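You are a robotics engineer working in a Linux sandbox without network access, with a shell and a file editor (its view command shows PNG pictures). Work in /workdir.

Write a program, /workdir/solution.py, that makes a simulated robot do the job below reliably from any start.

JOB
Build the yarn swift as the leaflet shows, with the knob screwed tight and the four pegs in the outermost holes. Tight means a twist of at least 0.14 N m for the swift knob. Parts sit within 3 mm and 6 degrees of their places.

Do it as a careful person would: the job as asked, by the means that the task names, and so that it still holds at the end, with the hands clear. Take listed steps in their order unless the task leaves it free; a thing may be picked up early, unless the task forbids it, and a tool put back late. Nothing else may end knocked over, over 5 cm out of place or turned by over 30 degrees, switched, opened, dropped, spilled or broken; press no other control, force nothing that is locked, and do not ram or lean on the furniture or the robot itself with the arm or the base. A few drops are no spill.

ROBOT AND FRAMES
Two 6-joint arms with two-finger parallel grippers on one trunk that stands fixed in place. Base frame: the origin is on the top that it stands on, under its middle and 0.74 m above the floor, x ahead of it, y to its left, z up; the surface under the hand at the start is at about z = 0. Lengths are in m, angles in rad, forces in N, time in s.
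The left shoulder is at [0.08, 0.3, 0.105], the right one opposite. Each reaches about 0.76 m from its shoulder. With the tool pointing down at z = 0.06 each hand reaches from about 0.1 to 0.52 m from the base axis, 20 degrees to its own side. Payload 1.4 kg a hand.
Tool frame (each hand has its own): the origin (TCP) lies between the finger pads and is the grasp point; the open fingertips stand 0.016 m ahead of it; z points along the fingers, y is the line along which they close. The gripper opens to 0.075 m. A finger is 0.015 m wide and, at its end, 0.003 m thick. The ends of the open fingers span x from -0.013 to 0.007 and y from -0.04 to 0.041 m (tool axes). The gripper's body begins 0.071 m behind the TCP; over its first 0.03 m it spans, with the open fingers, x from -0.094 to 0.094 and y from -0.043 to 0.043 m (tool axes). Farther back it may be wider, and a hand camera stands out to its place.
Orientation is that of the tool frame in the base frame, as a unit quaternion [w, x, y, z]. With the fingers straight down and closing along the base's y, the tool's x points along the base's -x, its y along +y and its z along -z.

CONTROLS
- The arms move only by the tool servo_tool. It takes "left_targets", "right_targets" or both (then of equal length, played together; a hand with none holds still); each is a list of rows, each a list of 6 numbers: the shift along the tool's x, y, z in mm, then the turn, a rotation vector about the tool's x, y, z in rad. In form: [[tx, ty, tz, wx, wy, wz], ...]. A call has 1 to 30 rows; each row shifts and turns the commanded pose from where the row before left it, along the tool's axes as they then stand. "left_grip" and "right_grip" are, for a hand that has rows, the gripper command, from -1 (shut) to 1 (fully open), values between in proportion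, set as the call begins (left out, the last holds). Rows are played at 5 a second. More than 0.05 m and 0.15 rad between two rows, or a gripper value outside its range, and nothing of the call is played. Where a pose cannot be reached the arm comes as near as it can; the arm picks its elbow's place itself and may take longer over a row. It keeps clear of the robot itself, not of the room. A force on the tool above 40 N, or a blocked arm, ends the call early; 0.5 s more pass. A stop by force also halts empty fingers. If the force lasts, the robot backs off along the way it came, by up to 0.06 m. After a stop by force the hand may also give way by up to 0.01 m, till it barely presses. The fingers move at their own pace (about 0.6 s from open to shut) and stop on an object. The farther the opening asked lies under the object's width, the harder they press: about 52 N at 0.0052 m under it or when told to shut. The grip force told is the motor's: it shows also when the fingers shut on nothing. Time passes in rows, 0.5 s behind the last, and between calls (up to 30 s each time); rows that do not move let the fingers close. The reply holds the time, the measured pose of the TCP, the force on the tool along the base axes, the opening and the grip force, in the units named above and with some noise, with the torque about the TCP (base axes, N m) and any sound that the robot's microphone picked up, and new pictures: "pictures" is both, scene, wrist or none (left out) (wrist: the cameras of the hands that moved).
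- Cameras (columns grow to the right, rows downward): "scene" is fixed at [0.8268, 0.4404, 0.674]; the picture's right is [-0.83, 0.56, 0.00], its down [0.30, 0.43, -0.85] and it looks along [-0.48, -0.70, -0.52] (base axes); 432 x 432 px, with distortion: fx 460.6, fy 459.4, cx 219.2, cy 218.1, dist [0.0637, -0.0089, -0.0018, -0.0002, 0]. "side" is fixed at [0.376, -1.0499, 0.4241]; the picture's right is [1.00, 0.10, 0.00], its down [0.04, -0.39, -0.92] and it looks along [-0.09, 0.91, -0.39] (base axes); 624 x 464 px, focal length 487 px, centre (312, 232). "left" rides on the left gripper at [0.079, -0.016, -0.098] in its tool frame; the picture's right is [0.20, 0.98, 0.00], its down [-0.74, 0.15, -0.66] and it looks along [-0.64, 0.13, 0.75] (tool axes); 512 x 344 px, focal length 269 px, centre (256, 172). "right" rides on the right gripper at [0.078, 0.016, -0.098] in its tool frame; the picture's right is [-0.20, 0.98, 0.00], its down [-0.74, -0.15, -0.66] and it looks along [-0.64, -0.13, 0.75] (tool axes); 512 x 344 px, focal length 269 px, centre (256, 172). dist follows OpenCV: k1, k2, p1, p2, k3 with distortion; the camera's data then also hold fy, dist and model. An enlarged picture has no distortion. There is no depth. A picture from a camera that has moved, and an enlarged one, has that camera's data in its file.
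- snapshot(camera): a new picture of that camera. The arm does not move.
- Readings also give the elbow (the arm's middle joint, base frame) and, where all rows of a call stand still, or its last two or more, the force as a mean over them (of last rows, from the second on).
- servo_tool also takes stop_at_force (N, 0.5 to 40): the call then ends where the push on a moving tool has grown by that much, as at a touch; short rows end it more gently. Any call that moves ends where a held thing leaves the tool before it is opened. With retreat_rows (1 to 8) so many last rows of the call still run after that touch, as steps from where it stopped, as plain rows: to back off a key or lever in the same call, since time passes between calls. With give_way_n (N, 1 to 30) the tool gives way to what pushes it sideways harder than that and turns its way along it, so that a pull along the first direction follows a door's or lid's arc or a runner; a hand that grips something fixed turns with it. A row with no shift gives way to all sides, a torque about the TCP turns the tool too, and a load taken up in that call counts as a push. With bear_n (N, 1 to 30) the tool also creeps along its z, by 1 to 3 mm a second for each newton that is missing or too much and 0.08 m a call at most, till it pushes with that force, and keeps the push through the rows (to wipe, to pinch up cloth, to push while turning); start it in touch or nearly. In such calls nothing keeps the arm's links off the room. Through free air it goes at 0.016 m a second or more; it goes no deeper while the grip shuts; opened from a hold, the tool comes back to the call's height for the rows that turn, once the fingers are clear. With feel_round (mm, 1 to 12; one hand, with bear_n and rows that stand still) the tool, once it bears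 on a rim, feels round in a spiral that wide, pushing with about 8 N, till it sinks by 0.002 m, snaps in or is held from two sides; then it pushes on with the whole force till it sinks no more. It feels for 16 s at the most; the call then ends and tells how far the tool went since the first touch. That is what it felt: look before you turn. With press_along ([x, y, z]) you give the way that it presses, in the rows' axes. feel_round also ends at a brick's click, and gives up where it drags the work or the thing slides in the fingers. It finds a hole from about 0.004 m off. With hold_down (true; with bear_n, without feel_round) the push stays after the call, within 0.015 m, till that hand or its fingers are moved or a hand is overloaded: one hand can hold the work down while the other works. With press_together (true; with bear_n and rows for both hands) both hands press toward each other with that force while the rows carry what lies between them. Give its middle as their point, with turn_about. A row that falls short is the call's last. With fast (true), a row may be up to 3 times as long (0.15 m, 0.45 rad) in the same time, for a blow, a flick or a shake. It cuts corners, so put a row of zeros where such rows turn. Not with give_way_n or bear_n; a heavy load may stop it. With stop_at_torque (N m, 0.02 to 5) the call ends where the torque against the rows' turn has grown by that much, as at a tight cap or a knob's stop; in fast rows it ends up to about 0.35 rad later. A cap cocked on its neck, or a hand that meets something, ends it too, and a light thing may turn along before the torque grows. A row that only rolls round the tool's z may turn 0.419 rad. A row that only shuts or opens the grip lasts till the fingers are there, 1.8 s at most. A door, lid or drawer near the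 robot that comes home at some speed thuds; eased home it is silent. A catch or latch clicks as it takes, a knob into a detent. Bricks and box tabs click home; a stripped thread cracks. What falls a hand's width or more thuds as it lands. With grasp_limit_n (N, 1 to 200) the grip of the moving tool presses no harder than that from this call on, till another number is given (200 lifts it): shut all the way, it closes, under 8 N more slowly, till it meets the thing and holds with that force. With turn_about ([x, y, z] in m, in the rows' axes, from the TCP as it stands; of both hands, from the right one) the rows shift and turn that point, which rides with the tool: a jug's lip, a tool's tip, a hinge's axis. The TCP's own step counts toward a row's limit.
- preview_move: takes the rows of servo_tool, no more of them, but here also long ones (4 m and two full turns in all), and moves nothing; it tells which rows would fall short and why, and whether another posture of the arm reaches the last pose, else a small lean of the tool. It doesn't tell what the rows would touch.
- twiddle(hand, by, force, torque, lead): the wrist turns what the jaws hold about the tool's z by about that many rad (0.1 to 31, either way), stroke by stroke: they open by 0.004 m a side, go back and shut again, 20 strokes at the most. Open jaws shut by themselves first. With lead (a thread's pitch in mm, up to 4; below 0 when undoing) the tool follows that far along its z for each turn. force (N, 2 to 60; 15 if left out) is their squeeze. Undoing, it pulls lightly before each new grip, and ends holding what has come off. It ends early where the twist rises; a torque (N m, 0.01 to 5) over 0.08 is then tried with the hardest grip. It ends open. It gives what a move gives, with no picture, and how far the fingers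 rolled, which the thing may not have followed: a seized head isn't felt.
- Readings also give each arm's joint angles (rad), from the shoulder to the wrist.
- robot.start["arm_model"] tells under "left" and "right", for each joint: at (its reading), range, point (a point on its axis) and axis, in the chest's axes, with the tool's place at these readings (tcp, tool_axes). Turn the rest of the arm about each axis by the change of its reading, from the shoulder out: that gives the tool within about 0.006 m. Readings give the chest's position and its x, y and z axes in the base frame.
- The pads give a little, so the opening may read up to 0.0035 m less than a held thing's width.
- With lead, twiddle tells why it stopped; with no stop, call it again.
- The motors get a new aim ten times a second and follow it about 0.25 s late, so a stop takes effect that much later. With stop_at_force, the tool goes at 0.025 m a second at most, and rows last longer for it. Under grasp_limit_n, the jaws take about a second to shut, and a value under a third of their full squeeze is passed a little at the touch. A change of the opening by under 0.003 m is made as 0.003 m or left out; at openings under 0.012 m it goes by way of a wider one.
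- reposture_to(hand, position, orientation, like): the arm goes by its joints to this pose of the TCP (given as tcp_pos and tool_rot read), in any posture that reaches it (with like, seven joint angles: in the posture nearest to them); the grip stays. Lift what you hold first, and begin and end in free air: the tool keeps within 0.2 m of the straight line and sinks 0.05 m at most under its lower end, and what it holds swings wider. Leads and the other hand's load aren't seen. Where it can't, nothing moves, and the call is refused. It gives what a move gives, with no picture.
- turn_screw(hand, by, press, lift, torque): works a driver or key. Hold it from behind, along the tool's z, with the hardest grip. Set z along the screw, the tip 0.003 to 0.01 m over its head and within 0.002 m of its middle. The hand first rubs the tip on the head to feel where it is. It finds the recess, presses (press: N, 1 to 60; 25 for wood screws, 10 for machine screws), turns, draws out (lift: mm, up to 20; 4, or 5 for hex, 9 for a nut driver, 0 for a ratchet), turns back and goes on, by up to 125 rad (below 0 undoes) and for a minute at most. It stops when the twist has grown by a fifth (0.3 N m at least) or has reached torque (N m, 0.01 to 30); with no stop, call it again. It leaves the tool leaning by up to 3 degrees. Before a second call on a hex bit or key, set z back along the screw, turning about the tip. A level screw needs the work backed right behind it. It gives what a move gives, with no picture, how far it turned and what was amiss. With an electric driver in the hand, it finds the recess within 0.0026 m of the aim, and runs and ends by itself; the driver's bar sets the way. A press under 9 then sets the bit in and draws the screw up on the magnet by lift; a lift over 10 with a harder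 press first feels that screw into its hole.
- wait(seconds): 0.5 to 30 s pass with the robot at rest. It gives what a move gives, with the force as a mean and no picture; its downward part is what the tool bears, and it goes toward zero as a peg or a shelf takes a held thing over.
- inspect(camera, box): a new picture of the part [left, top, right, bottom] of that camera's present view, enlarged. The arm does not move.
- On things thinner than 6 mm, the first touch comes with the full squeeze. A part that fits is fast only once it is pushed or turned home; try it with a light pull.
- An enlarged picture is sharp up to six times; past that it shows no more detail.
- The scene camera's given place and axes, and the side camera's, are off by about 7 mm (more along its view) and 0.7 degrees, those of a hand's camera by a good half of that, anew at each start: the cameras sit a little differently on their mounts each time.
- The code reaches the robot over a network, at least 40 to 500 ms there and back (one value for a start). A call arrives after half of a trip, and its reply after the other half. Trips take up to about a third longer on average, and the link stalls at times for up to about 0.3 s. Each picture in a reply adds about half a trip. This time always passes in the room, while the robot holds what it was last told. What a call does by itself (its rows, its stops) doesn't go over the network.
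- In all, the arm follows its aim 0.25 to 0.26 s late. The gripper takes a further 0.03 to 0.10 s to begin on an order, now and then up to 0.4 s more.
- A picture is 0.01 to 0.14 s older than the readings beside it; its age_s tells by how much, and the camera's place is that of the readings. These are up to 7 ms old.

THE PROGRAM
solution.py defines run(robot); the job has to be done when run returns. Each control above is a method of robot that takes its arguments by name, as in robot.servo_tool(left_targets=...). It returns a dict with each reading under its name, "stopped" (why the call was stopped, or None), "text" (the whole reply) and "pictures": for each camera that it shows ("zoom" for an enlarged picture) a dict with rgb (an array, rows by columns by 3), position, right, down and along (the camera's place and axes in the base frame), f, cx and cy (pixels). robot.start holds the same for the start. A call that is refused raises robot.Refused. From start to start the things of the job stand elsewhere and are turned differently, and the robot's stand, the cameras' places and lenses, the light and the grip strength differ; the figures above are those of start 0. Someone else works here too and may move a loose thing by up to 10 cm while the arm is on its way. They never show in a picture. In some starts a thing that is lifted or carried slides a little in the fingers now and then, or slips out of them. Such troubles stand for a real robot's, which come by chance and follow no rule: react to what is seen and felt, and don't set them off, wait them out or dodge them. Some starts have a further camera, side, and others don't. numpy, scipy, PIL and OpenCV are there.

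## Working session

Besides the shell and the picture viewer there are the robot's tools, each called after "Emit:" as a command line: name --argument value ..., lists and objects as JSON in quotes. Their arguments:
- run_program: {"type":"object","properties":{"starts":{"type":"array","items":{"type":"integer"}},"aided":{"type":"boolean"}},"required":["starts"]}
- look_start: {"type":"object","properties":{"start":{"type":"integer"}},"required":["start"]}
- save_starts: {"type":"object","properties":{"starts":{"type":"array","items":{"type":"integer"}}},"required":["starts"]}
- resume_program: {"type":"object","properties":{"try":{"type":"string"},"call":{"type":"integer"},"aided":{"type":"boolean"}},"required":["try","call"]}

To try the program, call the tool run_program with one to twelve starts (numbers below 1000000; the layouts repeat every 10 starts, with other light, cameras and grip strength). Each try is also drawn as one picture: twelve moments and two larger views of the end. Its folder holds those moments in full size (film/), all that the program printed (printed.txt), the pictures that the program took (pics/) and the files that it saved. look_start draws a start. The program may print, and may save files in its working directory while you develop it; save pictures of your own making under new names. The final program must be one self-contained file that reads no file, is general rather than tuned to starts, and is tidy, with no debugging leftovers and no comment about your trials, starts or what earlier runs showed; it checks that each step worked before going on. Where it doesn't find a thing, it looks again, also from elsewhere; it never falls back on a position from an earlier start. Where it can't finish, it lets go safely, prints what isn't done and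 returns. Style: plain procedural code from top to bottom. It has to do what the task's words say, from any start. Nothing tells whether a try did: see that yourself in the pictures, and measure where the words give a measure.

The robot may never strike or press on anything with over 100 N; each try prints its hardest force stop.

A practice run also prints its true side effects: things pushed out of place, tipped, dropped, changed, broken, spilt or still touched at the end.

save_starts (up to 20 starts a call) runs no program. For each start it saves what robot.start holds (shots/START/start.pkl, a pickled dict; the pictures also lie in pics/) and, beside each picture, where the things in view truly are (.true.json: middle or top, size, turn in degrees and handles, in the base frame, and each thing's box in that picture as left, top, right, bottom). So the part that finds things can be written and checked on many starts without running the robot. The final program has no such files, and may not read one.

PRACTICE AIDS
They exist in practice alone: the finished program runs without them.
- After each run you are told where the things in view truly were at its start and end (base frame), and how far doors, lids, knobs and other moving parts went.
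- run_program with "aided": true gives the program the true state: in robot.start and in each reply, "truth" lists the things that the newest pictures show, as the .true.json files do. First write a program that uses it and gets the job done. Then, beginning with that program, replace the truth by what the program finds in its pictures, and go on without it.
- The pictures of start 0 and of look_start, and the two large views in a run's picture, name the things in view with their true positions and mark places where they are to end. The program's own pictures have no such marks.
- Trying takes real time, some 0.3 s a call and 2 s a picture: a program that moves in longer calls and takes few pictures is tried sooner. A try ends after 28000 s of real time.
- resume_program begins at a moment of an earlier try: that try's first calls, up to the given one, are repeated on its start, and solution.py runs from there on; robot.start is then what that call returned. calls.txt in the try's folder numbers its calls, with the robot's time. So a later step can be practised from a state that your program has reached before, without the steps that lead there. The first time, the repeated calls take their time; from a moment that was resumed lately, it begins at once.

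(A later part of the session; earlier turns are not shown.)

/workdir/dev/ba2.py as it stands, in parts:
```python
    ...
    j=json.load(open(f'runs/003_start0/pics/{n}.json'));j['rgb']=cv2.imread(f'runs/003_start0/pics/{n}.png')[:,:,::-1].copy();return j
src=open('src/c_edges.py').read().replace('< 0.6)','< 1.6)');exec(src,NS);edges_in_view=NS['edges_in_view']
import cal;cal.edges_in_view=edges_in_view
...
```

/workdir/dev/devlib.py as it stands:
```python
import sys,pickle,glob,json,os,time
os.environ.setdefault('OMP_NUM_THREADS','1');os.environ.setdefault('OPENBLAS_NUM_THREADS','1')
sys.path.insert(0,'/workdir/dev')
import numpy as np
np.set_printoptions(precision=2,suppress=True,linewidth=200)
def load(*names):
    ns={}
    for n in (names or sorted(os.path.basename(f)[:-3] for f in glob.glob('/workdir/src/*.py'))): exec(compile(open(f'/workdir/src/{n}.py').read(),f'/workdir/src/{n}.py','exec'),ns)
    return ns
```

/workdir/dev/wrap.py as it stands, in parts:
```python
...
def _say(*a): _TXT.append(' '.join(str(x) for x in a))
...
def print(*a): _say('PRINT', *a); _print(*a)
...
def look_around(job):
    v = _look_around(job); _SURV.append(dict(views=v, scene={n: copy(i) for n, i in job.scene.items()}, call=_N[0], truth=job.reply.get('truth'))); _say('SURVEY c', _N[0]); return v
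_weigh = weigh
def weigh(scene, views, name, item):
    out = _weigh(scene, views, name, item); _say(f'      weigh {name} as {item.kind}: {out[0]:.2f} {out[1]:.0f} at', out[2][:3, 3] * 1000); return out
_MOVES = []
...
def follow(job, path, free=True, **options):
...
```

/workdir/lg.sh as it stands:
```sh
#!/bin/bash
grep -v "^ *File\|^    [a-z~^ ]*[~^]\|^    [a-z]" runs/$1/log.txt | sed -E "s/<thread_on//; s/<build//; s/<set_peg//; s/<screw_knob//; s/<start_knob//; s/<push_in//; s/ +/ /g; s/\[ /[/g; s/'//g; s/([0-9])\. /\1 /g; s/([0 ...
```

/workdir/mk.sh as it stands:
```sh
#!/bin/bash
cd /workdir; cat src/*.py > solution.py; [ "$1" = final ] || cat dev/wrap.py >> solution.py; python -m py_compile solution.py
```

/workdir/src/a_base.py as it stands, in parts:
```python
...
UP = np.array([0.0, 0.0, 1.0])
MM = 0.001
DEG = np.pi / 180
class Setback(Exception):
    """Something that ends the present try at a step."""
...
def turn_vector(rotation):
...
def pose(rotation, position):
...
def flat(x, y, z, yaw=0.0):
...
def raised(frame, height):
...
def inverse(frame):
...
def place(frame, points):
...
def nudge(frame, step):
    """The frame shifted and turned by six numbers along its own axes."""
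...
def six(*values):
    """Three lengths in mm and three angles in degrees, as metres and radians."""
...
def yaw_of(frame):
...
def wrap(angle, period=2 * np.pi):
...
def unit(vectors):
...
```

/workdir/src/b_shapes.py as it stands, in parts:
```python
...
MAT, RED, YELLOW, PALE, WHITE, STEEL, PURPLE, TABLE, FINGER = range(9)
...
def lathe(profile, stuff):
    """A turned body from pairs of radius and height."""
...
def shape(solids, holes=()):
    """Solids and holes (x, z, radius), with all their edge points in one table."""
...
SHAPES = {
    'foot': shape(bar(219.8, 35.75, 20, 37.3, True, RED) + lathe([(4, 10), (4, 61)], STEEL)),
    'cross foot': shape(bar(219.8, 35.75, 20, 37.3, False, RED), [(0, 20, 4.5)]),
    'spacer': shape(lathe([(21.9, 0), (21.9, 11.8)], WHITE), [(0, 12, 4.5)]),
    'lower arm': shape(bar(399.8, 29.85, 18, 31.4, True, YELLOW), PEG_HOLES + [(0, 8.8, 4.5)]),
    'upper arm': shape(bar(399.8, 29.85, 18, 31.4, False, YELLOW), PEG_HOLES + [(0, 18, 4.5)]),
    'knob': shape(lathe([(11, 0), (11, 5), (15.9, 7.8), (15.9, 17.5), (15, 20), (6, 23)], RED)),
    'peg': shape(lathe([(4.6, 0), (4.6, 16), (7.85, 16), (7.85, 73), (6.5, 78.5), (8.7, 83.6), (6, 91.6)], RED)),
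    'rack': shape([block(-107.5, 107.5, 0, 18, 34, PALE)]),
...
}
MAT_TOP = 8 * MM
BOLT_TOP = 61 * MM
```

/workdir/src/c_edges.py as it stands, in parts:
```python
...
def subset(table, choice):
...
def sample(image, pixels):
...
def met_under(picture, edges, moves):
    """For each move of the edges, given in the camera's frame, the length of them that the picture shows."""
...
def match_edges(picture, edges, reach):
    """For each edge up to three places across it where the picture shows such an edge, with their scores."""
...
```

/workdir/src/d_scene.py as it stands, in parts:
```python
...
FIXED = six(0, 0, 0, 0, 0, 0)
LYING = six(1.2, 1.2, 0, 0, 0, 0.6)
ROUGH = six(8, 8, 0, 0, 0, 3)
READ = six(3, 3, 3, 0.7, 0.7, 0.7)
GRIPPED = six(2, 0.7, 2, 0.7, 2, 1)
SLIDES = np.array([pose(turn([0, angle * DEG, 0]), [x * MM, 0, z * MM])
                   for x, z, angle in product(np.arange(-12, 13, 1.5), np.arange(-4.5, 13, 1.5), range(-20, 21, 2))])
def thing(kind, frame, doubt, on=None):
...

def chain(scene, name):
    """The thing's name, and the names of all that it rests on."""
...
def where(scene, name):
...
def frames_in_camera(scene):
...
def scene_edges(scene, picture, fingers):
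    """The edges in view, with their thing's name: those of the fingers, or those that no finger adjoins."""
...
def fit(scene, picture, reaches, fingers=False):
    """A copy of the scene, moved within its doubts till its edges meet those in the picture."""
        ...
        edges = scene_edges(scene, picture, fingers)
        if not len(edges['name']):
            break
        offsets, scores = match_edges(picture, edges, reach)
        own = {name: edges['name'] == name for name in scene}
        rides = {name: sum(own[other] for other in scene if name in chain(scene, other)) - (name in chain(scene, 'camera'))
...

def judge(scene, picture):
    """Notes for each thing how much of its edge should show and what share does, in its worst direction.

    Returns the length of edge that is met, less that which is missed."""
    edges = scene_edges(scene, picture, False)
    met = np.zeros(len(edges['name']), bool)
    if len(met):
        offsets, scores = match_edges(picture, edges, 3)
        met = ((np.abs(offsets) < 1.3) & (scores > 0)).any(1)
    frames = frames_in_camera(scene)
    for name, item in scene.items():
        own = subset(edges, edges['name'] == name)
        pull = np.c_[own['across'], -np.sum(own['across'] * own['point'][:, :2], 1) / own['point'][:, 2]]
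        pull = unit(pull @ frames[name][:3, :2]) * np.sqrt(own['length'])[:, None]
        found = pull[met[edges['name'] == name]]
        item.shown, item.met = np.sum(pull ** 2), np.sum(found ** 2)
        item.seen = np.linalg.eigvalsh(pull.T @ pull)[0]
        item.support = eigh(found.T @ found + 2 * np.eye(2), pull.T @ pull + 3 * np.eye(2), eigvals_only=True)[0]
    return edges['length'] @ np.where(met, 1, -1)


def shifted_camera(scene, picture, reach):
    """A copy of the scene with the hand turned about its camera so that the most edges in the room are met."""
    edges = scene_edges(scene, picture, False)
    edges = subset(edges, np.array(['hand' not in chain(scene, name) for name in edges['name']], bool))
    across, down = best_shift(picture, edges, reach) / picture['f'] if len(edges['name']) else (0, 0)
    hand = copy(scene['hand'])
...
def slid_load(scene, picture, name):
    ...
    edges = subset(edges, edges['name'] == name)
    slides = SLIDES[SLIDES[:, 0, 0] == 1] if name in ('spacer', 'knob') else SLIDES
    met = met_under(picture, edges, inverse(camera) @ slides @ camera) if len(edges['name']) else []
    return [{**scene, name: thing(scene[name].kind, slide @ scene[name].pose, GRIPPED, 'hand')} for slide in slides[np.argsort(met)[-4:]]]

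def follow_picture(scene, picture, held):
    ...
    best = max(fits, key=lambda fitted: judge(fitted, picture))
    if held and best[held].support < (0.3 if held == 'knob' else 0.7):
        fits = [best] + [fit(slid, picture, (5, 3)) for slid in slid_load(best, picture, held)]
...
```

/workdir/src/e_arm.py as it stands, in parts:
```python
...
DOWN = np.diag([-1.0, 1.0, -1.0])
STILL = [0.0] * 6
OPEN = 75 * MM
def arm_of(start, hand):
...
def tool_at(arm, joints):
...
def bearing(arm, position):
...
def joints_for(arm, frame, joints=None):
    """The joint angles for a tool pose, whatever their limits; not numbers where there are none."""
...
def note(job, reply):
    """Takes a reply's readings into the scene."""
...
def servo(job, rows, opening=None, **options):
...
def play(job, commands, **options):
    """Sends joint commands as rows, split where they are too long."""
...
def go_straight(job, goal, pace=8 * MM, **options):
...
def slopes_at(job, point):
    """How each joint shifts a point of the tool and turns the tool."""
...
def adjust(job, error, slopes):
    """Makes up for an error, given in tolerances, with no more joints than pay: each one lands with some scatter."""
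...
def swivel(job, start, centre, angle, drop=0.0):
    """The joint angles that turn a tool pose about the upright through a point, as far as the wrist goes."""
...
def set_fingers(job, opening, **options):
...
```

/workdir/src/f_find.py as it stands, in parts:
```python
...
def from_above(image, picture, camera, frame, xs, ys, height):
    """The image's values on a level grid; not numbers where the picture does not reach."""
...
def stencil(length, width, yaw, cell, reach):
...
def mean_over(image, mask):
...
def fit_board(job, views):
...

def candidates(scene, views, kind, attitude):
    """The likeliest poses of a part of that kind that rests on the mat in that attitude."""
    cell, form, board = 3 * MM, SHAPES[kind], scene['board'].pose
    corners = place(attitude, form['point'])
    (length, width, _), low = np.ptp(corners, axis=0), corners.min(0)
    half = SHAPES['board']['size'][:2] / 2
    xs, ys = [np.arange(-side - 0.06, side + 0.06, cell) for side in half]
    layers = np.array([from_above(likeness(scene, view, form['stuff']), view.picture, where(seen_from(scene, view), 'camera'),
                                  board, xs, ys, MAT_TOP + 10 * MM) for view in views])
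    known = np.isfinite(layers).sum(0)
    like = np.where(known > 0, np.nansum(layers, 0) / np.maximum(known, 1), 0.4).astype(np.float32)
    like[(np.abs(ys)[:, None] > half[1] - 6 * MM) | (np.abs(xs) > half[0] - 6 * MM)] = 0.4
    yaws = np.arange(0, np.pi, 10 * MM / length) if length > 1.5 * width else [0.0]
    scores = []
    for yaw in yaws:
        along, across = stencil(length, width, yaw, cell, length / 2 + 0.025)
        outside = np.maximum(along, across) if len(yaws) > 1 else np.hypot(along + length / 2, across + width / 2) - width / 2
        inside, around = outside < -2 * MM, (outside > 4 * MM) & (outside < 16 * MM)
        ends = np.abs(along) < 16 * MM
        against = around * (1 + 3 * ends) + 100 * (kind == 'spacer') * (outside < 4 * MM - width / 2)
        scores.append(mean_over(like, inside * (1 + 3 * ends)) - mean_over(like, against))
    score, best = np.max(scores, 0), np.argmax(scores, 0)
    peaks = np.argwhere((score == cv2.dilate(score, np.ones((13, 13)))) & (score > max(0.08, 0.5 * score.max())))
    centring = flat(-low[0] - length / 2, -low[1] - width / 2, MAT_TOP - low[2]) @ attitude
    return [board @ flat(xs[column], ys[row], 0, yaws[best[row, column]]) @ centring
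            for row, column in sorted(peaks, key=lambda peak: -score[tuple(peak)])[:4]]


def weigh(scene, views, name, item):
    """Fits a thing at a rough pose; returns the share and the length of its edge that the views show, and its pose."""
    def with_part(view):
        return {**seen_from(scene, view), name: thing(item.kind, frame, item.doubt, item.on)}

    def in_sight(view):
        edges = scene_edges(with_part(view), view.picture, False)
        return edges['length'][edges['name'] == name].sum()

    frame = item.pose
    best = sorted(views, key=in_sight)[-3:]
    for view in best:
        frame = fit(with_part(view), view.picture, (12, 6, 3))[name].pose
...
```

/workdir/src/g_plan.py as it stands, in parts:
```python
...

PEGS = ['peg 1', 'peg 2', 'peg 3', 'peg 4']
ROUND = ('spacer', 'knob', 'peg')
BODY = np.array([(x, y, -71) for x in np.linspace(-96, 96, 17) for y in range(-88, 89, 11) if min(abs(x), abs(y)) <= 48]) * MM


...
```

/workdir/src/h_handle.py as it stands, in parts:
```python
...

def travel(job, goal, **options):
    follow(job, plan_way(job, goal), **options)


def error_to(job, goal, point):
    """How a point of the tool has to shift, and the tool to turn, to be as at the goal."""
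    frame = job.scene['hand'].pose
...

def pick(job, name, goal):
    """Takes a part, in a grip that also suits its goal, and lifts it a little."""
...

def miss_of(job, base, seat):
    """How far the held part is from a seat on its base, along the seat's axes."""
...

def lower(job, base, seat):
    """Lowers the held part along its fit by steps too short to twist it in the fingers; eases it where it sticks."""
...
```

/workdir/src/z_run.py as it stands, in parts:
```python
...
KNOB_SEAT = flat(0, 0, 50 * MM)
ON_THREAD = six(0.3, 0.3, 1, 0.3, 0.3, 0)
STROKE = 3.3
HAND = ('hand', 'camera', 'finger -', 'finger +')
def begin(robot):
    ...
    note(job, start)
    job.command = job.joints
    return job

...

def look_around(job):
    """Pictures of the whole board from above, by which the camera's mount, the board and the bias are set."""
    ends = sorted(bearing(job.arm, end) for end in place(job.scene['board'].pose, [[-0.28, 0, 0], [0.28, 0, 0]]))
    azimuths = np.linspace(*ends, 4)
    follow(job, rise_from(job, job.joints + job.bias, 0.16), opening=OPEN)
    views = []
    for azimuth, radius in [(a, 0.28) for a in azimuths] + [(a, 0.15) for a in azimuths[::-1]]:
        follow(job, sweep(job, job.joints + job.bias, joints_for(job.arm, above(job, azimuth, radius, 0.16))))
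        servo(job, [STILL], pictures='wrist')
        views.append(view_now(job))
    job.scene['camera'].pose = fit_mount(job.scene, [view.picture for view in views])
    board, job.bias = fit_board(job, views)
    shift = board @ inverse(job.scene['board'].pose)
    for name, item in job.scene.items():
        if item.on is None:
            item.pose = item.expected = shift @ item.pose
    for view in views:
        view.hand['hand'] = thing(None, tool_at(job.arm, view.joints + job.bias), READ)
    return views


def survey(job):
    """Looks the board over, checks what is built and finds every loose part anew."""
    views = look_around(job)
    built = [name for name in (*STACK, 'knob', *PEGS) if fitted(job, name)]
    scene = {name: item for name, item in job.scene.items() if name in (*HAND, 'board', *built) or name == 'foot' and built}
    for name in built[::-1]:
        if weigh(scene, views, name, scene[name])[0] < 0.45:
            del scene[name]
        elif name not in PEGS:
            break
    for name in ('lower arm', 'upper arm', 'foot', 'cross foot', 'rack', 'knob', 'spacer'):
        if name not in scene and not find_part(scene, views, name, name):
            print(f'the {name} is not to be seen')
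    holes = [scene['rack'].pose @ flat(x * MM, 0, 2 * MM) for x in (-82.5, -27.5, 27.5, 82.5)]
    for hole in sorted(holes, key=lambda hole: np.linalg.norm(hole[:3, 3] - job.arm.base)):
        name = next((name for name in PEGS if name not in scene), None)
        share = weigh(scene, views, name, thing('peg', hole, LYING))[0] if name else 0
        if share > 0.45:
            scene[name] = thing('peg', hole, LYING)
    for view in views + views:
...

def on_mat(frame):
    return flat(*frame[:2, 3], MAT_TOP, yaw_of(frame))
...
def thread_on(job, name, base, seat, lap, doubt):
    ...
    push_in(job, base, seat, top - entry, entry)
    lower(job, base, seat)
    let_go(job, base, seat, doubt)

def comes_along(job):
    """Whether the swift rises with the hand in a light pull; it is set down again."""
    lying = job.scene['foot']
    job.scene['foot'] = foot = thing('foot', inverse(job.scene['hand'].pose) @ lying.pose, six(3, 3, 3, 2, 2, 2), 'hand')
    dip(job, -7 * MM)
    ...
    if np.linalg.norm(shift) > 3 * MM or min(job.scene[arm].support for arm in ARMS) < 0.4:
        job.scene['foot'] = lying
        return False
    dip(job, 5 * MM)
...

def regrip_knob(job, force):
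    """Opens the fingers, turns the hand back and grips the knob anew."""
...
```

```bash
cd /workdir; cat > dev/t17.py <<'E'
import sys, pickle; sys.path.insert(0,'/workdir/dev')
from ov import *
st, LOG, calls = pickle.load(open('runs/028_start0/log.pkl','rb'))
for i in (0,4,7,14,15,24,26,30,43,47,57,61,73,77,85,103,104,105,107,113,114,116,117,118,119,121,124,130,140,145,149,150,151,152,156):
    L=LOG[i]; print(i,L['tag'][:18].ljust(18),(L['bias']*1000).round(0),L['joints'].round(1))
E
python dev/t17.py; ./lg.sh 028_start2 150 | grep -n "regrip\|STOP\|PRINT\|comes\|start_knob\|SURVEY" | head -40
```

```text
0 pick<set_foot<buil [-20. -10.   9.  23. -34.   5.] [-0.6 -0.2  2.3  1.1  1.6  0.9]
4 carry_to<set_down< [-10. -12.   7.  26. -30.  15.] [-0.3 -0.1  2.3  1.   1.6  0.5]
7 pick<thread_on<bui [ -8.  -5.  10.  27. -33.  17.] [-0.8  0.5  1.5  1.2  1.6 -0.8]
14 pick<thread_on<bui [ -7.  -4.  14.  21. -33.  19.] [-0.8  0.5  1.5  1.1  1.6 -0.8]
15 carry_to<thread_on [ -1. -13.   9.  28. -20.  21.] [ 0.2 -0.2  2.1  1.2  1.6 -0.6]
24 lower<thread_on<bu [ -3. -14.   9.  27. -20.  16.] [ 0.1 -0.1  2.3  0.9  1.6 -0.6]
26 pick<thread_on<bui [-11.   3.   5.  23. -35.  12.] [-1.1  0.1  2.   1.   1.6 -0.1]
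30 carry_to<thread_on [-10. -12.   5.  30. -26.  12.] [-0.1 -0.2  2.1  1.2  1.6 -0. ]
43 pick<thread_on<bui [ -7. -12.  11.  20. -27.  17.] [-0.3  0.2  1.9  1.   1.6  1.2]
47 carry_to<thread_on [-18. -12.   8.  28. -32.   9.] [-0.3 -0.2  2.1  1.2  1.6  0.5]
57 pick<thread_on<bui [ -6. -14.  18.  17. -25.  17.] [ 0.1  0.4  1.6  1.1  1.6 -1.5]
61 carry_to<thread_on [ -1. -19.  13.  28. -20.  24.] [ 0.1 -0.2  2.1  1.2  1.6 -0.6]
73 pick<start_knob<bu [  9. -18.  16.  22. -12.  35.] [ 0.8 -0.1  2.2  1.1  1.6 -0. ]
77 carry_to<start_kno [ -4. -21.  11.  31. -20.  21.] [ 0.1 -0.4  2.2  1.3  1.6 -1.7]
85 regrip_knob<screw_ [  1. -22.  13.  27. -18.  27.] [ 0.1 -0.4  2.3  1.2  1.6 -1.2]
103 regrip_knob<screw_ [ -1. -22.  13.  24. -20.  24.] [ 0.1 -0.3  2.3  1.2  1.6 -1.1]
104 regrip_knob<screw_ [  4. -22.  14.  22. -20.  29.] [ 0.1 -0.3  2.3  1.2  1.6 -1.1]
105 regrip_knob<screw_ [ -3. -17.  11.  25. -22.  20.] [ 0.  -0.3  2.2  1.2  1.6 -0.5]
107 regrip_knob<screw_ [ -5. -16.  11.  28. -23.  20.] [ 0.  -0.3  2.2  1.2  1.6 -0.5]
113 screw_knob<build   [  9. -20.  12.  29. -18.  33.] [ 0.1 -0.3  2.2  1.3  1.6 -1. ]
114 pick<set_peg<build [ 14. -13.  12.  27.  -2.  34.] [ 1.  -0.1  2.   0.9  1.4 -0.6]
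116 pick<set_peg<build [ 14. -13.  14.  26.   0.  34.] [ 0.9 -0.1  2.1  0.8  1.4 -0.6]
117 pick<set_peg<build [ 14. -12.  13.  30.  -3.  33.] [ 0.9 -0.1  2.1  0.9  1.4 -0.6]
118 carry_to<set_peg<b [-41.  24.  -0.  48. -20. -27.] [-2.1 -0.6  2.2  1.5  1.  -1.6]
119 push_in<set_peg<bu [-60.  32.  -0.  53. -27. -49.] [-2.  -0.7  2.3  1.5  1.  -1.5]
121 dip_into<push_in<s [-72.  32.  -0.  59. -33. -65.] [-2.  -0.7  2.3  1.4  1.  -1.5]
124 lower<set_peg<buil [-60.  23.  -1.  56. -25. -45.] [-2.  -0.7  2.4  1.4  1.  -1.5]
130 lower<set_peg<buil [-36.  18. -16.  66.  -7. -28.] [-2.1 -0.7  2.4  1.4  1.  -1.6]
140 lower<set_peg<buil [-36.  14. -22.  68.   2. -30.] [-2.  -0.7  2.4  1.4  1.  -1.6]
145 lower<set_peg<buil [-29.  11. -29.  76.   8. -23.] [-2.1 -0.7  2.4  1.4  1.  -1.6]
149 lower<set_peg<buil [-21.   4. -33.  77.  20. -15.] [-2.1 -0.7  2.4  1.4  1.  -1.6]
150 let_go<set_peg<bui [-27.  12. -41.  81.  19. -17.] [-2.1 -0.7  2.3  1.4  1.  -1.6]
151 pick<set_peg<build [ -2.  45. -68.  70.  16.   8.] [ 0.9 -0.1  1.9  0.8  1.7  0.3]
152 pick<set_peg<build [ 15. -10.  13.  27. -13.  34.] [0.9 0.1 1.8 1.1 1.9 1.1]
156 carry_to<set_peg<b [ 17.  -7.  14.  24. -14.  31.] [-1.4 -0.6  2.2  1.4  1.9  1.2]
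1:SURVEY c 17
100:#83 c210 start_knob [knob] w30.4 F[1 -1 2] try0 {upper arm: (12, 0.5), cross foot: (10, 0.3)}
102:#85 c215 start_knob [knob] w30.4 F[4 0 2] try0 {foot: (13, 0.4), cross foot: (25, 0.4)}
103:#86 c217 comes_along [knob] w30.4 F[3 1 -4] {foot: (13, 0.4), cross foot: (25, 0.4)}
104:#87 c219 comes_along [knob] w30.4 F[-2 -2 6] {foot: (13, 0.5), cross foot: (25, 0.4)}
105:#88 c224 regrip_knob [None] w44.2 F[2 0 1] {cross foot: (27, 0.4)}
106:PRINT the foot is not where it was
107:SURVEY c 243
116:#89 c248 regrip_knob [None] w44.2 F[3 -0 1] {cross foot: (43, 0.4)}
117:PRINT the foot is not where it was
118:SURVEY c 266
127:#90 c271 regrip_knob [None] w43.5 F[4 -4 14] {cross foot: (27, 0.4)}
128:#91 c273 regrip_knob [None] w43.2 F[4 -6 18] {cross foot: (27, 0.4)}
129:#92 c275 regrip_knob [None] w42.9 F[6 -5 20] {cross foot: (27, 0.4)}
130:#93 c277 regrip_knob [None] w42.9 F[7 -6 24] {cross foot: (27, 0.4)}
131:#94 c279 regrip_knob [None] w42.6 F[8 -6 28] {cross foot: (27, 0.4)}
132:#95 c287 regrip_knob [None] w43.8 F[3 -0 1] {upper arm: (25, 0.0), cross foot: (21, 0.0), knob: (84, 0.0)}
133:PRINT the foot is not where it was
134: STOP servo_tool stopped in row 3 (right hand): the arm was blocked (hand on something outside); the commanded pose is now the measured one
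135:PRINT the move was stopped: stopped in row 3 (right hand): the arm was blocked (hand on something outside); the commanded pose is now the measured one
136:SURVEY c 308
146:PRINT the lower arm is not to be seen
151:PRINT the upper arm is not to be seen
156:PRINT the cross foot is not to be seen
162:PRINT the knob is not to be seen
167:PRINT the spacer is not to be seen
173:PRINT the foot is not where it was
174:SURVEY c 331
179:PRINT the lower arm is not to be seen
184:PRINT the upper arm is not to be seen
189:PRINT the foot is not to be seen
194:PRINT the cross foot is not to be seen
200:PRINT the knob is not to be seen
205:PRINT the spacer is not to be seen
213:PRINT KeyError: foot
```

```bash
cd /workdir; cat > dev/t18.py <<'E'
import sys, pickle; sys.path.insert(0,'/workdir/dev')
from ov import *
st, LOG, calls = pickle.load(open('runs/028_start0/log.pkl','rb'))
arm=arm_of(st,'right')
data=[(i,L['joints'],inverse(L['scene']['board'].pose)@L['scene']['hand'].pose) for i,L in enumerate(LOG)]
B0=LOG[0]['scene']['board'].pose; print('board',B0[:3,3]*1000,yaw_of(B0)/DEG)
sel=[0,2,4,7,9,15,24,26,28,30,43,45,47,57,59,61,73,75,77,85,113]
test=[114,116,118,119,121,152,154,156]
def err(v,d,mode):
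    W=nudge(B0,v[:6]*mode[0]); P=nudge(tool_at(arm,d[1]+v[6:12]),v[12:18]*mode[1]); H=W@d[2]
    return np.r_[(H[:3,3]-P[:3,3])/MM, turn_vector(H[:3,:3]@P[:3,:3].T)/DEG]
for mode in ((0,0),(np.array([1,1,0,0,0,1]),0),(1,0),(1,1)):
  for train in (sel,sel+test):
    v=least_squares(lambda v:np.r_[np.concatenate([err(v,data[i],mode)*[1,1,1,3,3,3] for i in train]),v/0.02],np.zeros(18)).x
    print(mode,'v',(v*1000).round(0),'rms',np.sqrt(np.mean([err(v,data[i],mode)**2 for i in train],0)))
    for i in (114,118,121,156): print('    ',i,err(v,data[i],mode))
E
python dev/t18.py
```

```text
board [ 279.41 -347.13    0.  ] 90.2249281820147
(0, 0) v [  0.   0.   0.   0.   0.   0.  -5.  -9.   9.  26. -25.  19.   0.   0.   0.   0.   0.   0.] rms [0.95 0.83 1.36 0.35 0.38 0.1 ]
     114 [-2.39 -0.52 -0.21 -0.77 -0.76  0.04]
     118 [-3.86  0.39 -0.91  1.15 -0.35  0.29]
     121 [-4.76  0.46 -0.82  0.92 -0.78  0.42]
     156 [ 1.91  0.18 -1.39  0.01  0.54  0.32]
(0, 0) v [  0.   0.   0.   0.   0.   0.  -2.  -8.   9.  26. -21.  22.   0.   0.   0.   0.   0.   0.] rms [1.84 0.89 1.18 0.44 0.51 0.14]
     114 [-2.01 -0.64  0.2  -0.57 -0.7   0.07]
     118 [-3.79  0.03 -0.59  0.89 -0.44  0.24]
     121 [-4.65  0.09 -0.52  0.67 -0.88  0.38]
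     156 [ 2.03  0.37 -1.3   0.    0.35  0.32]
(array([1, 1, 0, 0, 0, 1]), 0) v [  1.  -2.   0.   0.   0.   0.  -0.  -4.   4.  25. -25.  24.   0.   0.   0.   0.   0.   0.] rms [0.6  0.78 1.1  0.37 0.35 0.1 ]
     114 [ 0.13 -1.44 -0.36 -0.8  -0.82  0.01]
     118 [-1.88  2.45 -1.71  1.07 -0.29  0.24]
     121 [-2.84  2.44 -1.71  0.85 -0.72  0.36]
     156 [ 3.    2.66 -2.22  0.14  0.61  0.29]
(array([1, 1, 0, 0, 0, 1]), 0) v [  1.  -2.  -0.  -0.  -0.  -0.  -0.  -4.   5.  25. -22.  24.   0.   0.   0.   0.   0.   0.] rms [1.2  0.92 1.13 0.45 0.49 0.14]
     114 [-0.17 -1.36  0.06 -0.6  -0.73  0.06]
     118 [-1.79  1.41 -1.23  0.86 -0.42  0.22]
     121 [-2.72  1.42 -1.23  0.65 -0.86  0.36]
     156 [ 3.36  1.98 -1.95  0.08  0.4   0.31]
(1, 0) v [  1.  -1.  -3.  17.   2.  -1.   0.  10.   0.  28. -21.  25.   0.   0.   0.   0.   0.   0.] rms [0.5  0.64 0.52 0.14 0.14 0.1 ]
     114 [ 0.32 -1.63  0.6  -0.15 -0.13  0.08]
     118 [-0.31  2.39  0.39  0.14  0.86  0.22]
     121 [-1.61  2.21  0.08 -0.09  0.38  0.36]
     156 [ 4.41  3.15 -0.4  -0.66  1.24  0.33]
(1, 0) v [  0.  -1.  -1.  13.   2.  -0.   0.   5.  -3.  33. -19.  24.   0.   0.   0.   0.   0.   0.] rms [1.12 0.85 0.59 0.2  0.26 0.13]
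     114 [ 0.   -1.41  0.25 -0.23 -0.16  0.06]
     118 [-0.85  1.14  0.51  0.2   0.5   0.18]
     121 [-2.    1.    0.28 -0.02  0.02  0.32]
     156 [ 4.5   1.86 -0.38 -0.56  0.95  0.3 ]
(1, 1) v [  1.  -1.   3.  17.   2.   0.  -0.  10.   4.  23. -20.  12.  -0.   1.  -6.  -1.  -0.  12.] rms [0.48 0.52 0.53 0.14 0.13 0.1 ]
     114 [ 0.19  0.48  0.8  -0.16 -0.1   0.06]
     118 [2.77 0.41 1.37 0.11 0.79 0.19]
     121 [ 1.35  0.25  1.01 -0.11  0.31  0.33]
     156 [ 2.54  2.63 -0.07 -0.64  1.16  0.3 ]
(1, 1) v [  0.  -1.   3.  13.   2.   0.  -0.   6.   3.  27. -20.  11.  -0.   1.  -5.  -1.   0.  11.] rms [0.69 0.59 0.6  0.19 0.26 0.12]
     114 [-0.23  0.28  0.39 -0.26 -0.23  0.02]
     118 [ 1.09 -0.01  0.92  0.23  0.44  0.14]
     121 [-0.17 -0.13  0.66  0.01 -0.03  0.28]
     156 [ 2.5   2.03 -0.4  -0.49  0.94  0.25]
```

```bash
cd /workdir; cp -r src /tmp/src_028; python - <<'E'
import re
def sub(path, old, new, count=1):
    s=open(path).read()
    assert old in s, (path, old)
    open(path,'w').write(s.replace(old,new,count))

sub('src/b_shapes.py', """shape(lathe([(4.6, 0), (4.6, 16), (7.85, 16), (7.85, 73), (6.5, 78.5), (8.7, 83.6), (6, 91.6)], RED)),""",
"""shape(lathe([(2.7, 0), (4.2, 1.5), (4.2, 16), (7.85, 16), (7.85, 73), (6.5, 78.5), (8.7, 83.6), (6.3, 90.7)], RED)
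                 + lathe([(6.3, 90.7), (6, 91.6)], GLOSSY)),""")
for f in ('src/b_shapes.py','src/c_edges.py'):
    s=open(f).read().replace('STEEL','GLOSSY'); open(f,'w').write(s)
sub('src/b_shapes.py', "MAT_TOP = 8 * MM\n", "ROUND = ('spacer', 'knob', 'peg')\nMAT_TOP = 8 * MM\n")
sub('src/g_plan.py', "PEGS = ['peg 1', 'peg 2', 'peg 3', 'peg 4']\nROUND = ('spacer', 'knob', 'peg')\n", "")

sub('src/d_scene.py', '''def chain(scene, name):''', '''def lying(kind, frame, doubt=LYING):
    """A thing that rests in the room, in any attitude; the doubt is given along the room's axes."""
    return thing(kind, frame, np.sqrt(np.kron(np.eye(2), frame[:3, :3].T ** 2) @ doubt ** 2))


def chain(scene, name):''')
s=open('src/d_scene.py').read()
a=s.index('def judge'); b=s.index('def shifted_camera')
s=s[:a]+'''def judge(scene, picture):
    """Notes for each thing, with all that is on it, how much edge should show, how much does, and that share in its
    worst direction. Edges in deep shade or behind the robot do not count. Returns the length met less that missed."""
    edges = scene_edges(scene, picture, False)
    met = np.zeros(len(edges['name']), bool)
    if len(met):
        offsets, scores = match_edges(picture, edges, 3)
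        met = ((np.abs(offsets) < 1.3) & (scores > 0)).any(1)
        light = picture['rgb'].max(2)
        beside = edges['pixel'][:, None] + edges['across'][:, None] * [[-3], [3]]
        counts = met | (sample(light, beside).max(1) > 0.42 * np.percentile(light, 90))
        edges, met = subset(edges, counts), met[counts]
    frames = frames_in_camera(scene)
    for name, item in scene.items():
        choice = np.isin(edges['name'], [other for other in scene if name in chain(scene, other)])
        own = subset(edges, choice)
        pull = np.c_[own['across'], -np.sum(own['across'] * own['point'][:, :2], 1) / own['point'][:, 2]]
        pull = unit(pull @ frames[name][:3, :2]) * np.sqrt(own['length'])[:, None]
        found = pull[met[choice]]
        item.shown, item.met = np.sum(pull ** 2), np.sum(found ** 2)
        item.seen = np.linalg.eigvalsh(pull.T @ pull)[0]
        item.support = eigh(found.T @ found + 2 * np.eye(2), pull.T @ pull + 3 * np.eye(2), eigvals_only=True)[0]
    return edges['length'] @ np.where(met, 1, -1)


'''+s[b:]
s=s.replace("slides = SLIDES[SLIDES[:, 0, 0] == 1] if name in ('spacer', 'knob') else SLIDES","slides = SLIDES[SLIDES[:, 0, 0] == 1] if scene[name].kind in ROUND else SLIDES")
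s=s.replace("""    met = met_under(picture, edges, inverse(camera) @ slides @ camera) if len(edges['name']) else []
""","""    if not len(edges['name']):
        return []
    met = met_under(picture, edges, inverse(camera) @ slides @ camera) * (1 - 10 * np.linalg.norm(slides[:, :3, 3], axis=1) * (scene[name].kind == 'peg'))
""")
s=s.replace("best[held].support < (0.3 if held == 'knob' else 0.7)","best[held].support < (0.3 if scene[held].kind in ('knob', 'peg') else 0.7)")
open('src/d_scene.py','w').write(s)

s=open('src/f_find.py').read()
a=s.index('def candidates')
s=s[:a]+'''def candidates(scene, views, kind, attitude):
    """The likeliest poses of a part of that kind, in an attitude that is given with its height over the mat."""
    cell, form, board = 3 * MM, SHAPES[kind], scene['board'].pose
    corners = place(attitude, form['point'])
    (length, width, _), low = np.ptp(corners, axis=0), corners.min(0)
    half = SHAPES['board']['size'][:2] / 2
    xs, ys = [np.arange(-side - 0.06, side + 0.06, cell) for side in half]
    layers = np.array([from_above(likeness(scene, view, form['stuff']), view.picture, where(seen_from(scene, view), 'camera'),
                                  board, xs, ys, MAT_TOP + low[2] + 10 * MM) for view in views])
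    known = np.isfinite(layers).sum(0)
    like = np.where(known > 0, np.nansum(layers, 0) / np.maximum(known, 1), 0.4).astype(np.float32)
    like[(np.abs(ys)[:, None] > half[1] - 6 * MM) | (np.abs(xs) > half[0] - 6 * MM)] = 0.4
    yaws = np.arange(0, np.pi, 10 * MM / length) if length > 1.5 * width else [0.0]
    scores = []
    for yaw in yaws:
        along, across = stencil(length, width, yaw, cell, length / 2 + 0.025)
        outside = np.maximum(along, across) if len(yaws) > 1 else np.hypot(along + length / 2, across + width / 2) - width / 2
        inside, around = outside < -2 * MM, (outside > 4 * MM) & (outside < 16 * MM)
        ends = np.abs(along) < 16 * MM
        against = around * (1 + 3 * ends) + 100 * (kind == 'spacer') * (outside < 4 * MM - width / 2)
        scores.append(mean_over(like, inside * (1 + 3 * ends)) - mean_over(like, against))
    score, best = np.max(scores, 0), np.argmax(scores, 0)
    peaks = np.argwhere((score == cv2.dilate(score, np.ones((13, 13)))) & (score > max(0.08, 0.5 * score.max())))
    centring = flat(-low[0] - length / 2, -low[1] - width / 2, MAT_TOP) @ attitude
    return [board @ flat(xs[column], ys[row], 0, yaws[best[row, column]]) @ centring
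            for row, column in sorted(peaks, key=lambda peak: -score[tuple(peak)])[:4]]


def weigh(scene, views, name, item):
    """Fits a thing from a rough pose to the three views that show it best.

    Returns the share of its edge that they show, the length met less that missed, and the fitted things."""
    scene = {**scene, name: item}
    riders = [other for other in scene if name in chain(scene, other)]

    def in_sight(view):
        edges = scene_edges(seen_from(scene, view), view.picture, False)
        return edges['length'][np.isin(edges['name'], riders)].sum()

    best = sorted(views, key=in_sight)[-3:]
    for view in best:
        fitted = fit(seen_from(scene, view), view.picture, (12, 6, 3))
        scene.update({other: fitted[other] for other in riders})
        scene[name].expected = scene[name].pose if item.on is None else item.expected
    met = shown = 0
    for view in best:
        fitted = fit(seen_from(scene, view), view.picture, (6, 3))
        judge(fitted, view.picture)
        met, shown = met + fitted[name].met, shown + fitted[name].shown
    return SimpleNamespace(share=met / (shown + 20), gain=2 * met - shown, things={other: scene[other] for other in riders})


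def find_part(scene, views, name, kind):
    """Puts a loose part into the scene where the views show it best; returns whether they do."""
    twin = {'foot': 'cross foot', 'cross foot': 'foot', 'lower arm': 'upper arm', 'upper arm': 'lower arm'}.get(kind)
    best = 0.6
    for frame in candidates(scene, views, kind, np.eye(4)):
        found = weigh(scene, views, name, lying(kind, frame, ROUGH))
        frame = found.things[name].pose
        if found.share > best and (not twin or found.gain > weigh(scene, views, name, lying(twin, frame, ROUGH)).gain):
            best, item = found.share, lying(kind, frame)
        if best > 0.8:
            break
    if best > 0.6:
        scene[name] = item
    return best > 0.6


def find_seated(scene, views, name, item):
    """Puts a part into the scene if the views show it at that seat; returns whether they do."""
    found = weigh(scene, views, name, item)
    if found.share > 0.55:
        scene.update(found.things)
    return found.share > 0.55


def find_swift(scene, views, swift):
    """Puts what is built so far into the scene, where it was or where the views show it better."""
    foot, arm = swift['foot'].pose, swift.get('lower arm')
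    top = arm.pose if arm else np.eye(4)
    best = weigh({**scene, **swift}, views, 'foot', lying('foot', foot, ROUGH))
    if best.share < 0.7:
        for frame in candidates(scene, views, 'lower arm' if arm else 'foot', flat(0, 0, top[2, 3])):
            yaw = yaw_of(foot) + wrap(yaw_of(frame) - yaw_of(foot @ top), np.pi / 2)
            found = weigh({**scene, **swift}, views, 'foot', lying('foot', flat(*frame[:2, 3], MAT_TOP, yaw), ROUGH))
            best = max(best, found, key=lambda found: found.gain)
    if best.share < 0.5:
        raise Setback('the swift is not to be seen')
    scene.update(best.things)
    if arm:
        foot, arm = scene['foot'].pose, scene['lower arm']
        feet = {name: item for name, item in scene.items() if name not in ('lower arm', 'upper arm')}
        arms = {**scene, 'lower arm': thing(arm.kind, foot @ arm.pose, FIXED)}
        yaws = yaw_of(foot @ arm.pose) + np.arange(-45, 45, 6) * DEG
        turned = [weigh(arms, views, 'foot', lying('foot', flat(*foot[:3, 3], yaw), six(0, 0, 0, 0, 0, 3))) for yaw in yaws]
        scene['foot'] = max(turned, key=lambda found: found.gain).things['foot']
        scene['lower arm'] = thing(arm.kind, inverse(scene['foot'].pose) @ foot @ arm.pose, arm.doubt, 'foot')
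    scene['foot'] = lying('foot', scene['foot'].pose)

'''
s=s.replace("        feet = {name: item for name, item in scene.items() if name not in ('lower arm', 'upper arm')}\n","")
open('src/f_find.py','w').write(s)

s=open('src/h_handle.py').read()
s=s.replace('''def travel(job, goal, **options):
    follow(job, plan_way(job, goal), **options)
''','''def travel(job, goal, **options):
    """Goes to a far pose, where the bias of the present posture no longer holds."""
    job.bias = job.usual_bias
    note(job, job.reply)
    follow(job, plan_way(job, goal), **options)
''')
a=s.index('def pick'); b=s.index('def miss_of')
s=s[:a]+'''def reach_round(job, name, grip, depth):
    """Brings the open fingers round a part, into which they reach by that depth."""
    set_fingers(job, SHAPES[job.scene[name].kind]['size'][1] + 20 * MM, grasp_limit_n=200)
    travel(job, raised(where(job.scene, name) @ grip, depth + 18 * MM))
    look(job, name, closely=True)
    creep(job, raised(where(job.scene, name) @ grip, depth + 3 * MM), six(2, 2, 3, 1, 1, 1))
    look(job, name, closely=True)
    creep(job, where(job.scene, name) @ grip, six(1, 1, 1.3, 0.7, 0.7, 0.7))


def pick(job, name, goal):
    """Takes a part, in a grip that also suits its goal, and lifts it a little."""
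    kind = job.scene[name].kind
    width, options = SHAPES[kind]['size'][1], []
    for grip in grips(kind):
        placing, roll, _ = best_turn(job, kind, goal, grip, 30 * MM, width + 12 * MM, ['board', name])
        taking, _, frame = best_turn(job, kind, where(job.scene, name), grip, 30 * MM, width + 20 * MM, ['board', name], roll)
        options.append((min(taking, placing, 0.7), frame, grip))
    merit, frame, grip = max(options, key=lambda option: option[0])
    if merit < -0.1:
        raise Setback(f'the {name} cannot be reached')
    job.scene[name] = lying(kind, frame)
    reach_round(job, name, grip, {'peg': 25, 'spacer': 9}.get(kind, 16) * MM)
    set_fingers(job, 0)
    look(job, name)
    job.held, job.origin = name, where(job.scene, name)
    job.scene[name] = thing(kind, inverse(job.scene['hand'].pose) @ job.origin, GRIPPED, 'hand')
    go_straight(job, raised(job.scene['hand'].pose, (28 if kind == 'peg' else 22) * MM))
    look(job, name)


'''+s[b:]
a=s.index('def lower')
s=s[:a]+'''def lower(job, base, seat, enough):
    """Lowers the held part along its fit by steps too short to twist it in the fingers; eases it where it sticks.

    From the height that is enough, it slides home by its own weight."""
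    stuck = False
    for _ in range(30):
        miss = miss_of(job, base, seat)
        if miss[2] < 2 * MM or stuck and miss[2] < enough:
            return
        straight = np.linalg.norm(miss[:2]) < 1.8 * MM and np.abs(miss[3:]).max() < 1.3 * DEG
        drop = -1.5 * MM if stuck else min(7.5 * MM, miss[2] + 0.5 * MM) if straight else 1 * MM
        go_straight(job, hand_over(job, base, seat, miss[2] - drop), 2 * MM, free=False)
        look(job, base, job.held)
        stuck = not stuck and miss_of(job, base, seat)[2] > miss[2] - 0.4 * drop and (straight or miss[2] < enough)
    raise Setback(f'the {job.held} does not go down')


def open_and_rise(job):
    set_fingers(job, job.width + 14 * MM)
    follow(job, rise_from(job, job.joints + job.bias, job.scene['hand'].pose[2, 3] + 25 * MM))


def let_go(job, base, seat, doubt):
    name, job.held = job.held, None
    job.scene[name] = thing(job.scene[name].kind, seat, doubt, base)
    open_and_rise(job)
    look(job, name)

'''
open('src/h_handle.py','w').write(s)

s=open('src/z_run.py').read()
s=s.replace('''ON_THREAD = six(0.3, 0.3, 1, 0.3, 0.3, 0)
''','''KNOB_GRIP = pose(DOWN, [0, 0, 24 * MM])
ON_THREAD = six(0.3, 0.3, 1, 0.3, 0.3, 0)
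PEGS = ('peg 1', 'peg 2', 'peg 3', 'peg 4')
OUTER_HOLES = [(arm, flat(x * MM, 0, 2 * MM)) for arm in ARMS for x in (-180, 180)]
RACK_HOLES = [('rack', flat(x * MM, 0, 2 * MM)) for x in (-82.5, -27.5, 27.5, 82.5)]
IN_HOLE = six(0.4, 0.4, 3, 1, 1, 0)
''')
s=s.replace("    job.command = job.joints\n","    job.command, job.usual_bias = job.joints, job.bias\n")
a=s.index('def look_around'); b=s.index('def on_mat')
s=s[:a]+'''def look_around(job):
    """Pictures of the whole board from above, by which the camera's mount, the board and the bias are set."""
    ends = sorted(bearing(job.arm, end) for end in place(job.scene['board'].pose, [[-0.28, 0, 0], [0.28, 0, 0]]))
    azimuths = np.linspace(*ends, 4)
    follow(job, rise_from(job, job.joints + job.bias, 0.16), opening=OPEN)
    views = []
    for azimuth, radius in [(a, 0.28) for a in azimuths] + [(a, 0.15) for a in azimuths[::-1]]:
        travel(job, above(job, azimuth, radius, 0.172))
        servo(job, [STILL], pictures='wrist')
        views.append(view_now(job))
    job.scene['camera'].pose = fit_mount(job.scene, [view.picture for view in views])
    board, job.usual_bias = fit_board(job, views)
    shift = board @ inverse(job.scene['board'].pose)
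    for item in job.scene.values():
        if item.on is None:
            item.pose = item.expected = shift @ item.pose
    for view in views:
        view.hand['hand'] = thing(None, tool_at(job.arm, view.joints + job.usual_bias), READ)
    return views


def survey(job):
    """Looks the board over and finds anew what is built, every loose part and every peg."""
    views = look_around(job)
    scene = {name: job.scene[name] for name in (*HAND, 'board')}
    if fitted(job, 'cross foot'):
        find_swift(scene, views, {name: job.scene[name] for name in ('foot', *STACK, 'knob') if name == 'foot' or fitted(job, name)})
    for name in ('lower arm', 'upper arm', 'foot', 'cross foot', 'rack', 'knob', 'spacer'):
        if name not in scene:
            find_part(scene, views, name, name)
    for name, (base, seat, _, doubt) in STACK.items():
        if name not in scene and base in scene:
            find_seated(scene, views, name, thing(name, seat, doubt, base))
    names = list(PEGS)
    for base, seat in OUTER_HOLES * fitted(job, 'upper arm') + RACK_HOLES:
        if names and base in scene and find_seated(scene, views, names[0], thing('peg', seat, IN_HOLE, base)):
            names.pop(0)
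    for view in views + views:
        scene = fit(seen_from(scene, view), view.picture, (10, 5, 3))
        settle_scene(scene)
    job.scene = scene
    job.bias = joints_for(job.arm, scene['hand'].pose, job.joints + job.usual_bias) - job.joints


'''+s[b:]
s=s.replace("    lower(job, base, seat)\n    let_go(job, base, seat, doubt)","    job.origin = None\n    lower(job, base, seat, 3.5 * MM)\n    let_go(job, base, seat, doubt)")
s=s.replace("""    lying = job.scene['foot']
    job.scene['foot'] = foot = thing('foot', inverse(job.scene['hand'].pose) @ lying.pose, six(3, 3, 3, 2, 2, 2), 'hand')""","""    standing = job.scene['foot']
    job.scene['foot'] = foot = thing('foot', inverse(job.scene['hand'].pose) @ standing.pose, six(3, 3, 3, 2, 2, 2), 'hand')""")
s=s.replace("        job.scene['foot'] = lying\n","        job.scene['foot'] = standing\n")
a=s.index('def regrip_knob')
s=s[:a]+'''def round_knob(job):
    """The grip on the knob with the hand turned as it is."""
    return flat(*where(job.scene, 'knob')[:3, 3], yaw_of(job.scene['hand'].pose) - np.pi) @ KNOB_GRIP


def regrip_knob(job, force):
    """Opens the fingers, turns the hand back and grips the knob anew."""
    play(job, [job.joints + job.sag])
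    set_fingers(job, 44 * MM)
    start = round_knob(job)
    follow(job, swivel(job, start, start[:3, 3], STROKE * (1.4 + job.joints[5]) / 3))
    tolerance = six(1, 1, 1.5, 1, 1, 10)
    for _ in range(5):
        look(job, 'foot', 'knob')
        error = error_to(job, round_knob(job), UP * 10 * MM) / tolerance
        if np.abs(error).max() < 1:
            break
        adjust(job, error, slopes_at(job, UP * 10 * MM) / tolerance[:, None])
    set_fingers(job, 0, grasp_limit_n=force)


def screw_knob(job):
    """Runs the knob down till it resists and then tightens it, bearing on it so that the swift does not turn along."""
    friction = [0.1]
    for _ in range(24):
        regrip_knob(job, 15)
        knob, start = job.scene['knob'], raised(job.scene['hand'].pose, -8 * MM)
        try:
            follow(job, swivel(job, start, where(job.scene, 'knob')[:3, 3], -STROKE, 0.7 * MM), free=False, stop_at_torque=0.15)
        except Setback:
            if knob.pose[2, 3] < KNOB_SEAT[2, 3] + 3 * MM:
                break
        else:
            friction.append(job.reply[job.hand + '_torque'][2])
            knob.pose = knob.expected = raised(knob.pose, -0.7 * MM)
    else:
        raise Setback('the knob does not run down')
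    regrip_knob(job, 200)
    way = swivel(job, raised(job.scene['hand'].pose, -10 * MM), where(job.scene, 'knob')[:3, 3], -0.87)
    offset = job.command - way[0]
    for joints in way[1:]:
        play(job, [joints + offset] * 2)
        job.tight = job.reply[job.hand + '_torque'][2] > np.median(friction) + 0.28
        if job.tight:
            break
    play(job, [job.joints + job.sag] * 2)
    open_and_rise(job)
    look(job, 'foot', 'knob')
    if not job.tight:
        raise Setback('the knob is not tight')


def align_arms(job):
    """Turns the arms back over the feet."""
    options = []
    for name in ARMS:
        grip = pose(DOWN, [0.06, 0, 0.02])
        merit, _, frame = best_turn(job, name, where(job.scene, name), grip, 30 * MM, 50 * MM, ['board', name])
        options.append((merit, name, inverse(where(job.scene, name)) @ frame @ grip))
    _, name, grip = max(options, key=lambda option: option[0])
    reach_round(job, name, grip, 14 * MM)
    set_fingers(job, 0, grasp_limit_n=15)
    arm = job.scene['lower arm']
    follow(job, swivel(job, job.scene['hand'].pose, where(job.scene, 'foot')[:3, 3], -yaw_of(arm.pose)))
    arm.pose = arm.expected = STACK['lower arm'][1]
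    open_and_rise(job)
    look(job, 'foot')


def set_peg(job, base, seat):
    """Sticks the held peg into a hole."""
    seat = carry_to(job, base, seat, 30 * MM)
    push_in(job, base, seat, 16 * MM, 0)
    lower(job, base, seat, 9 * MM)
    let_go(job, base, seat, IN_HOLE)


def free_holes(job):
    """The outermost holes that have no peg, those farthest from the rack first."""
    filled = [job.scene[name] for name in PEGS if fitted(job, name)]
    holes = [(arm, seat) for arm, seat in OUTER_HOLES if not any(peg.on == arm and peg.pose[0, 3] * seat[0, 3] > 0 for peg in filled)]
    return sorted(holes, key=lambda hole: -np.linalg.norm((where(job.scene, hole[0]) @ hole[1] - job.scene['rack'].pose)[:3, 3]))


def undone(job):
    """What is still to do."""
    steps = [f'the {name} is not on the swift' for name in (*STACK, 'knob', *PEGS) if not fitted(job, name)]
    if not job.tight:
        steps.append('the knob is not tight')
    if fitted(job, 'upper arm') and abs(wrap(yaw_of(job.scene['lower arm'].pose), np.pi)) > 3 * DEG:
        steps.append('the arms are not over the feet')
    return steps


def build(job):
    """Does the leaflet's steps that are left."""
    for name in ('foot', *STACK, 'knob', 'rack'):
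        if name not in job.scene:
            raise Setback(f'the {name} is not to be seen')
    if not fitted(job, 'cross foot'):
        set_foot(job)
    for name, fit_on_bolt in STACK.items():
        if not fitted(job, name):
            thread_on(job, name, *fit_on_bolt)
    if not fitted(job, 'knob'):
        start_knob(job)
    elif not job.tight:
        frame = best_turn(job, 'knob', where(job.scene, 'knob'), KNOB_GRIP, 30 * MM, 52 * MM, ['board', 'knob'])[2]
        reach_round(job, 'knob', inverse(where(job.scene, 'knob')) @ frame @ KNOB_GRIP, 15 * MM)
    if not job.tight:
        screw_knob(job)
    if 'the arms are not over the feet' in undone(job):
        align_arms(job)
    for base, seat in free_holes(job):
        loose = [name for name in PEGS if name in job.scene and not fitted(job, name)]
        if not loose:
            raise Setback('a peg is not to be seen')
        name = min(loose, key=lambda name: np.linalg.norm(where(job.scene, name)[:3, 3] - job.arm.base))
        pick(job, name, where(job.scene, base) @ seat)
        set_peg(job, base, seat)


def free_hand(job):
    """Gets the fingers empty after a setback: what they still hold is put back, or left in its fit."""
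    if job.held and job.origin is not None and job.width > SHAPES[job.scene[job.held].kind]['size'][1] - 7 * MM:
        try:
            if job.scene[job.held].kind == 'peg':
                set_peg(job, 'rack', inverse(job.scene['rack'].pose) @ job.origin)
            else:
                set_down(job, on_mat(job.origin))
        except Setback as setback:
            print(setback)
    if job.held:
        del job.scene[job.held]
    job.held = None
    set_fingers(job, min(job.width + 14 * MM, OPEN))


def run(robot):
    job = begin(robot)
    for _ in range(10):
        try:
            survey(job)
            if not undone(job):
                print('the swift is built')
                return
            build(job)
        except Setback as setback:
            print(setback)
            free_hand(job)
    print('not done:', '; '.join(undone(job)))
'''
open('src/z_run.py','w').write(s)

s=open('dev/wrap.py').read()
s=s.replace("""_say(f'      weigh {name} as {item.kind}: {out[0]:.2f} {out[1]:.0f} at', out[2][:3, 3] * 1000); return out""","""_say(f'      weigh {name} as {item.kind}: {out.share*100:.0f}% {out.gain:.0f} at', (out.things[name].pose[:3, 3] * 1000).round(), round(yaw_of(out.things[name].pose)/DEG,1)); return out""")
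s=s.replace("_say('SURVEY c', _N[0]); return v","_say('SURVEY c', _N[0], 'bias', (job.usual_bias*1000).round()); return v")
open('dev/wrap.py','w').write(s)
E
./mk.sh; python - <<'E'
import sys; sys.path.insert(0,'/workdir/dev')
from devlib import load; import pickle, numpy as np
G=load(); globals().update(G)
st, LOG, calls = pickle.load(open('/workdir/runs/028_start0/log.pkl','rb'))
arm=arm_of(st,'right')
for z in (0.16,0.172,0.18,0.19):
  for r in (0.15,0.26,0.28):
    j=joints_for(arm,pose(DOWN,arm.base+[r,0,z])); print(z,r,j.round(2),np.minimum(j-arm.limits[:,0],arm.limits[:,1]-j).min().round(2))
E
```

```text
0.16 0.15 [-0.   -0.29  1.93  1.5   1.57 -0.  ] 0.04
0.16 0.26 [-0.    0.13  1.55  1.46  1.57 -0.  ] 0.07
0.16 0.28 [-0.    0.21  1.46  1.48  1.57 -0.  ] 0.06
0.172 0.15 [-0.   -0.28  1.88  1.54  1.57 -0.  ] -0.01
0.172 0.26 [-0.    0.14  1.49  1.51  1.57 -0.  ] 0.02
0.172 0.28 [-0.    0.22  1.4   1.53  1.57 -0.  ] 0.01
0.18 0.15 [-0.   -0.27  1.84  1.57  1.57 -0.  ] -0.04
0.18 0.26 [-0.    0.14  1.45  1.55  1.57 -0.  ] -0.01
0.18 0.28 [-0.    0.22  1.36  1.56  1.57 -0.  ] -0.03
0.19 0.15 [-0.   -0.26  1.79  1.61  1.57 -0.  ] -0.08
0.19 0.26 [-0.    0.15  1.4   1.59  1.57 -0.  ] -0.05
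0.19 0.28 [-0.    0.23  1.3   1.61  1.57 -0.  ] -0.07
```

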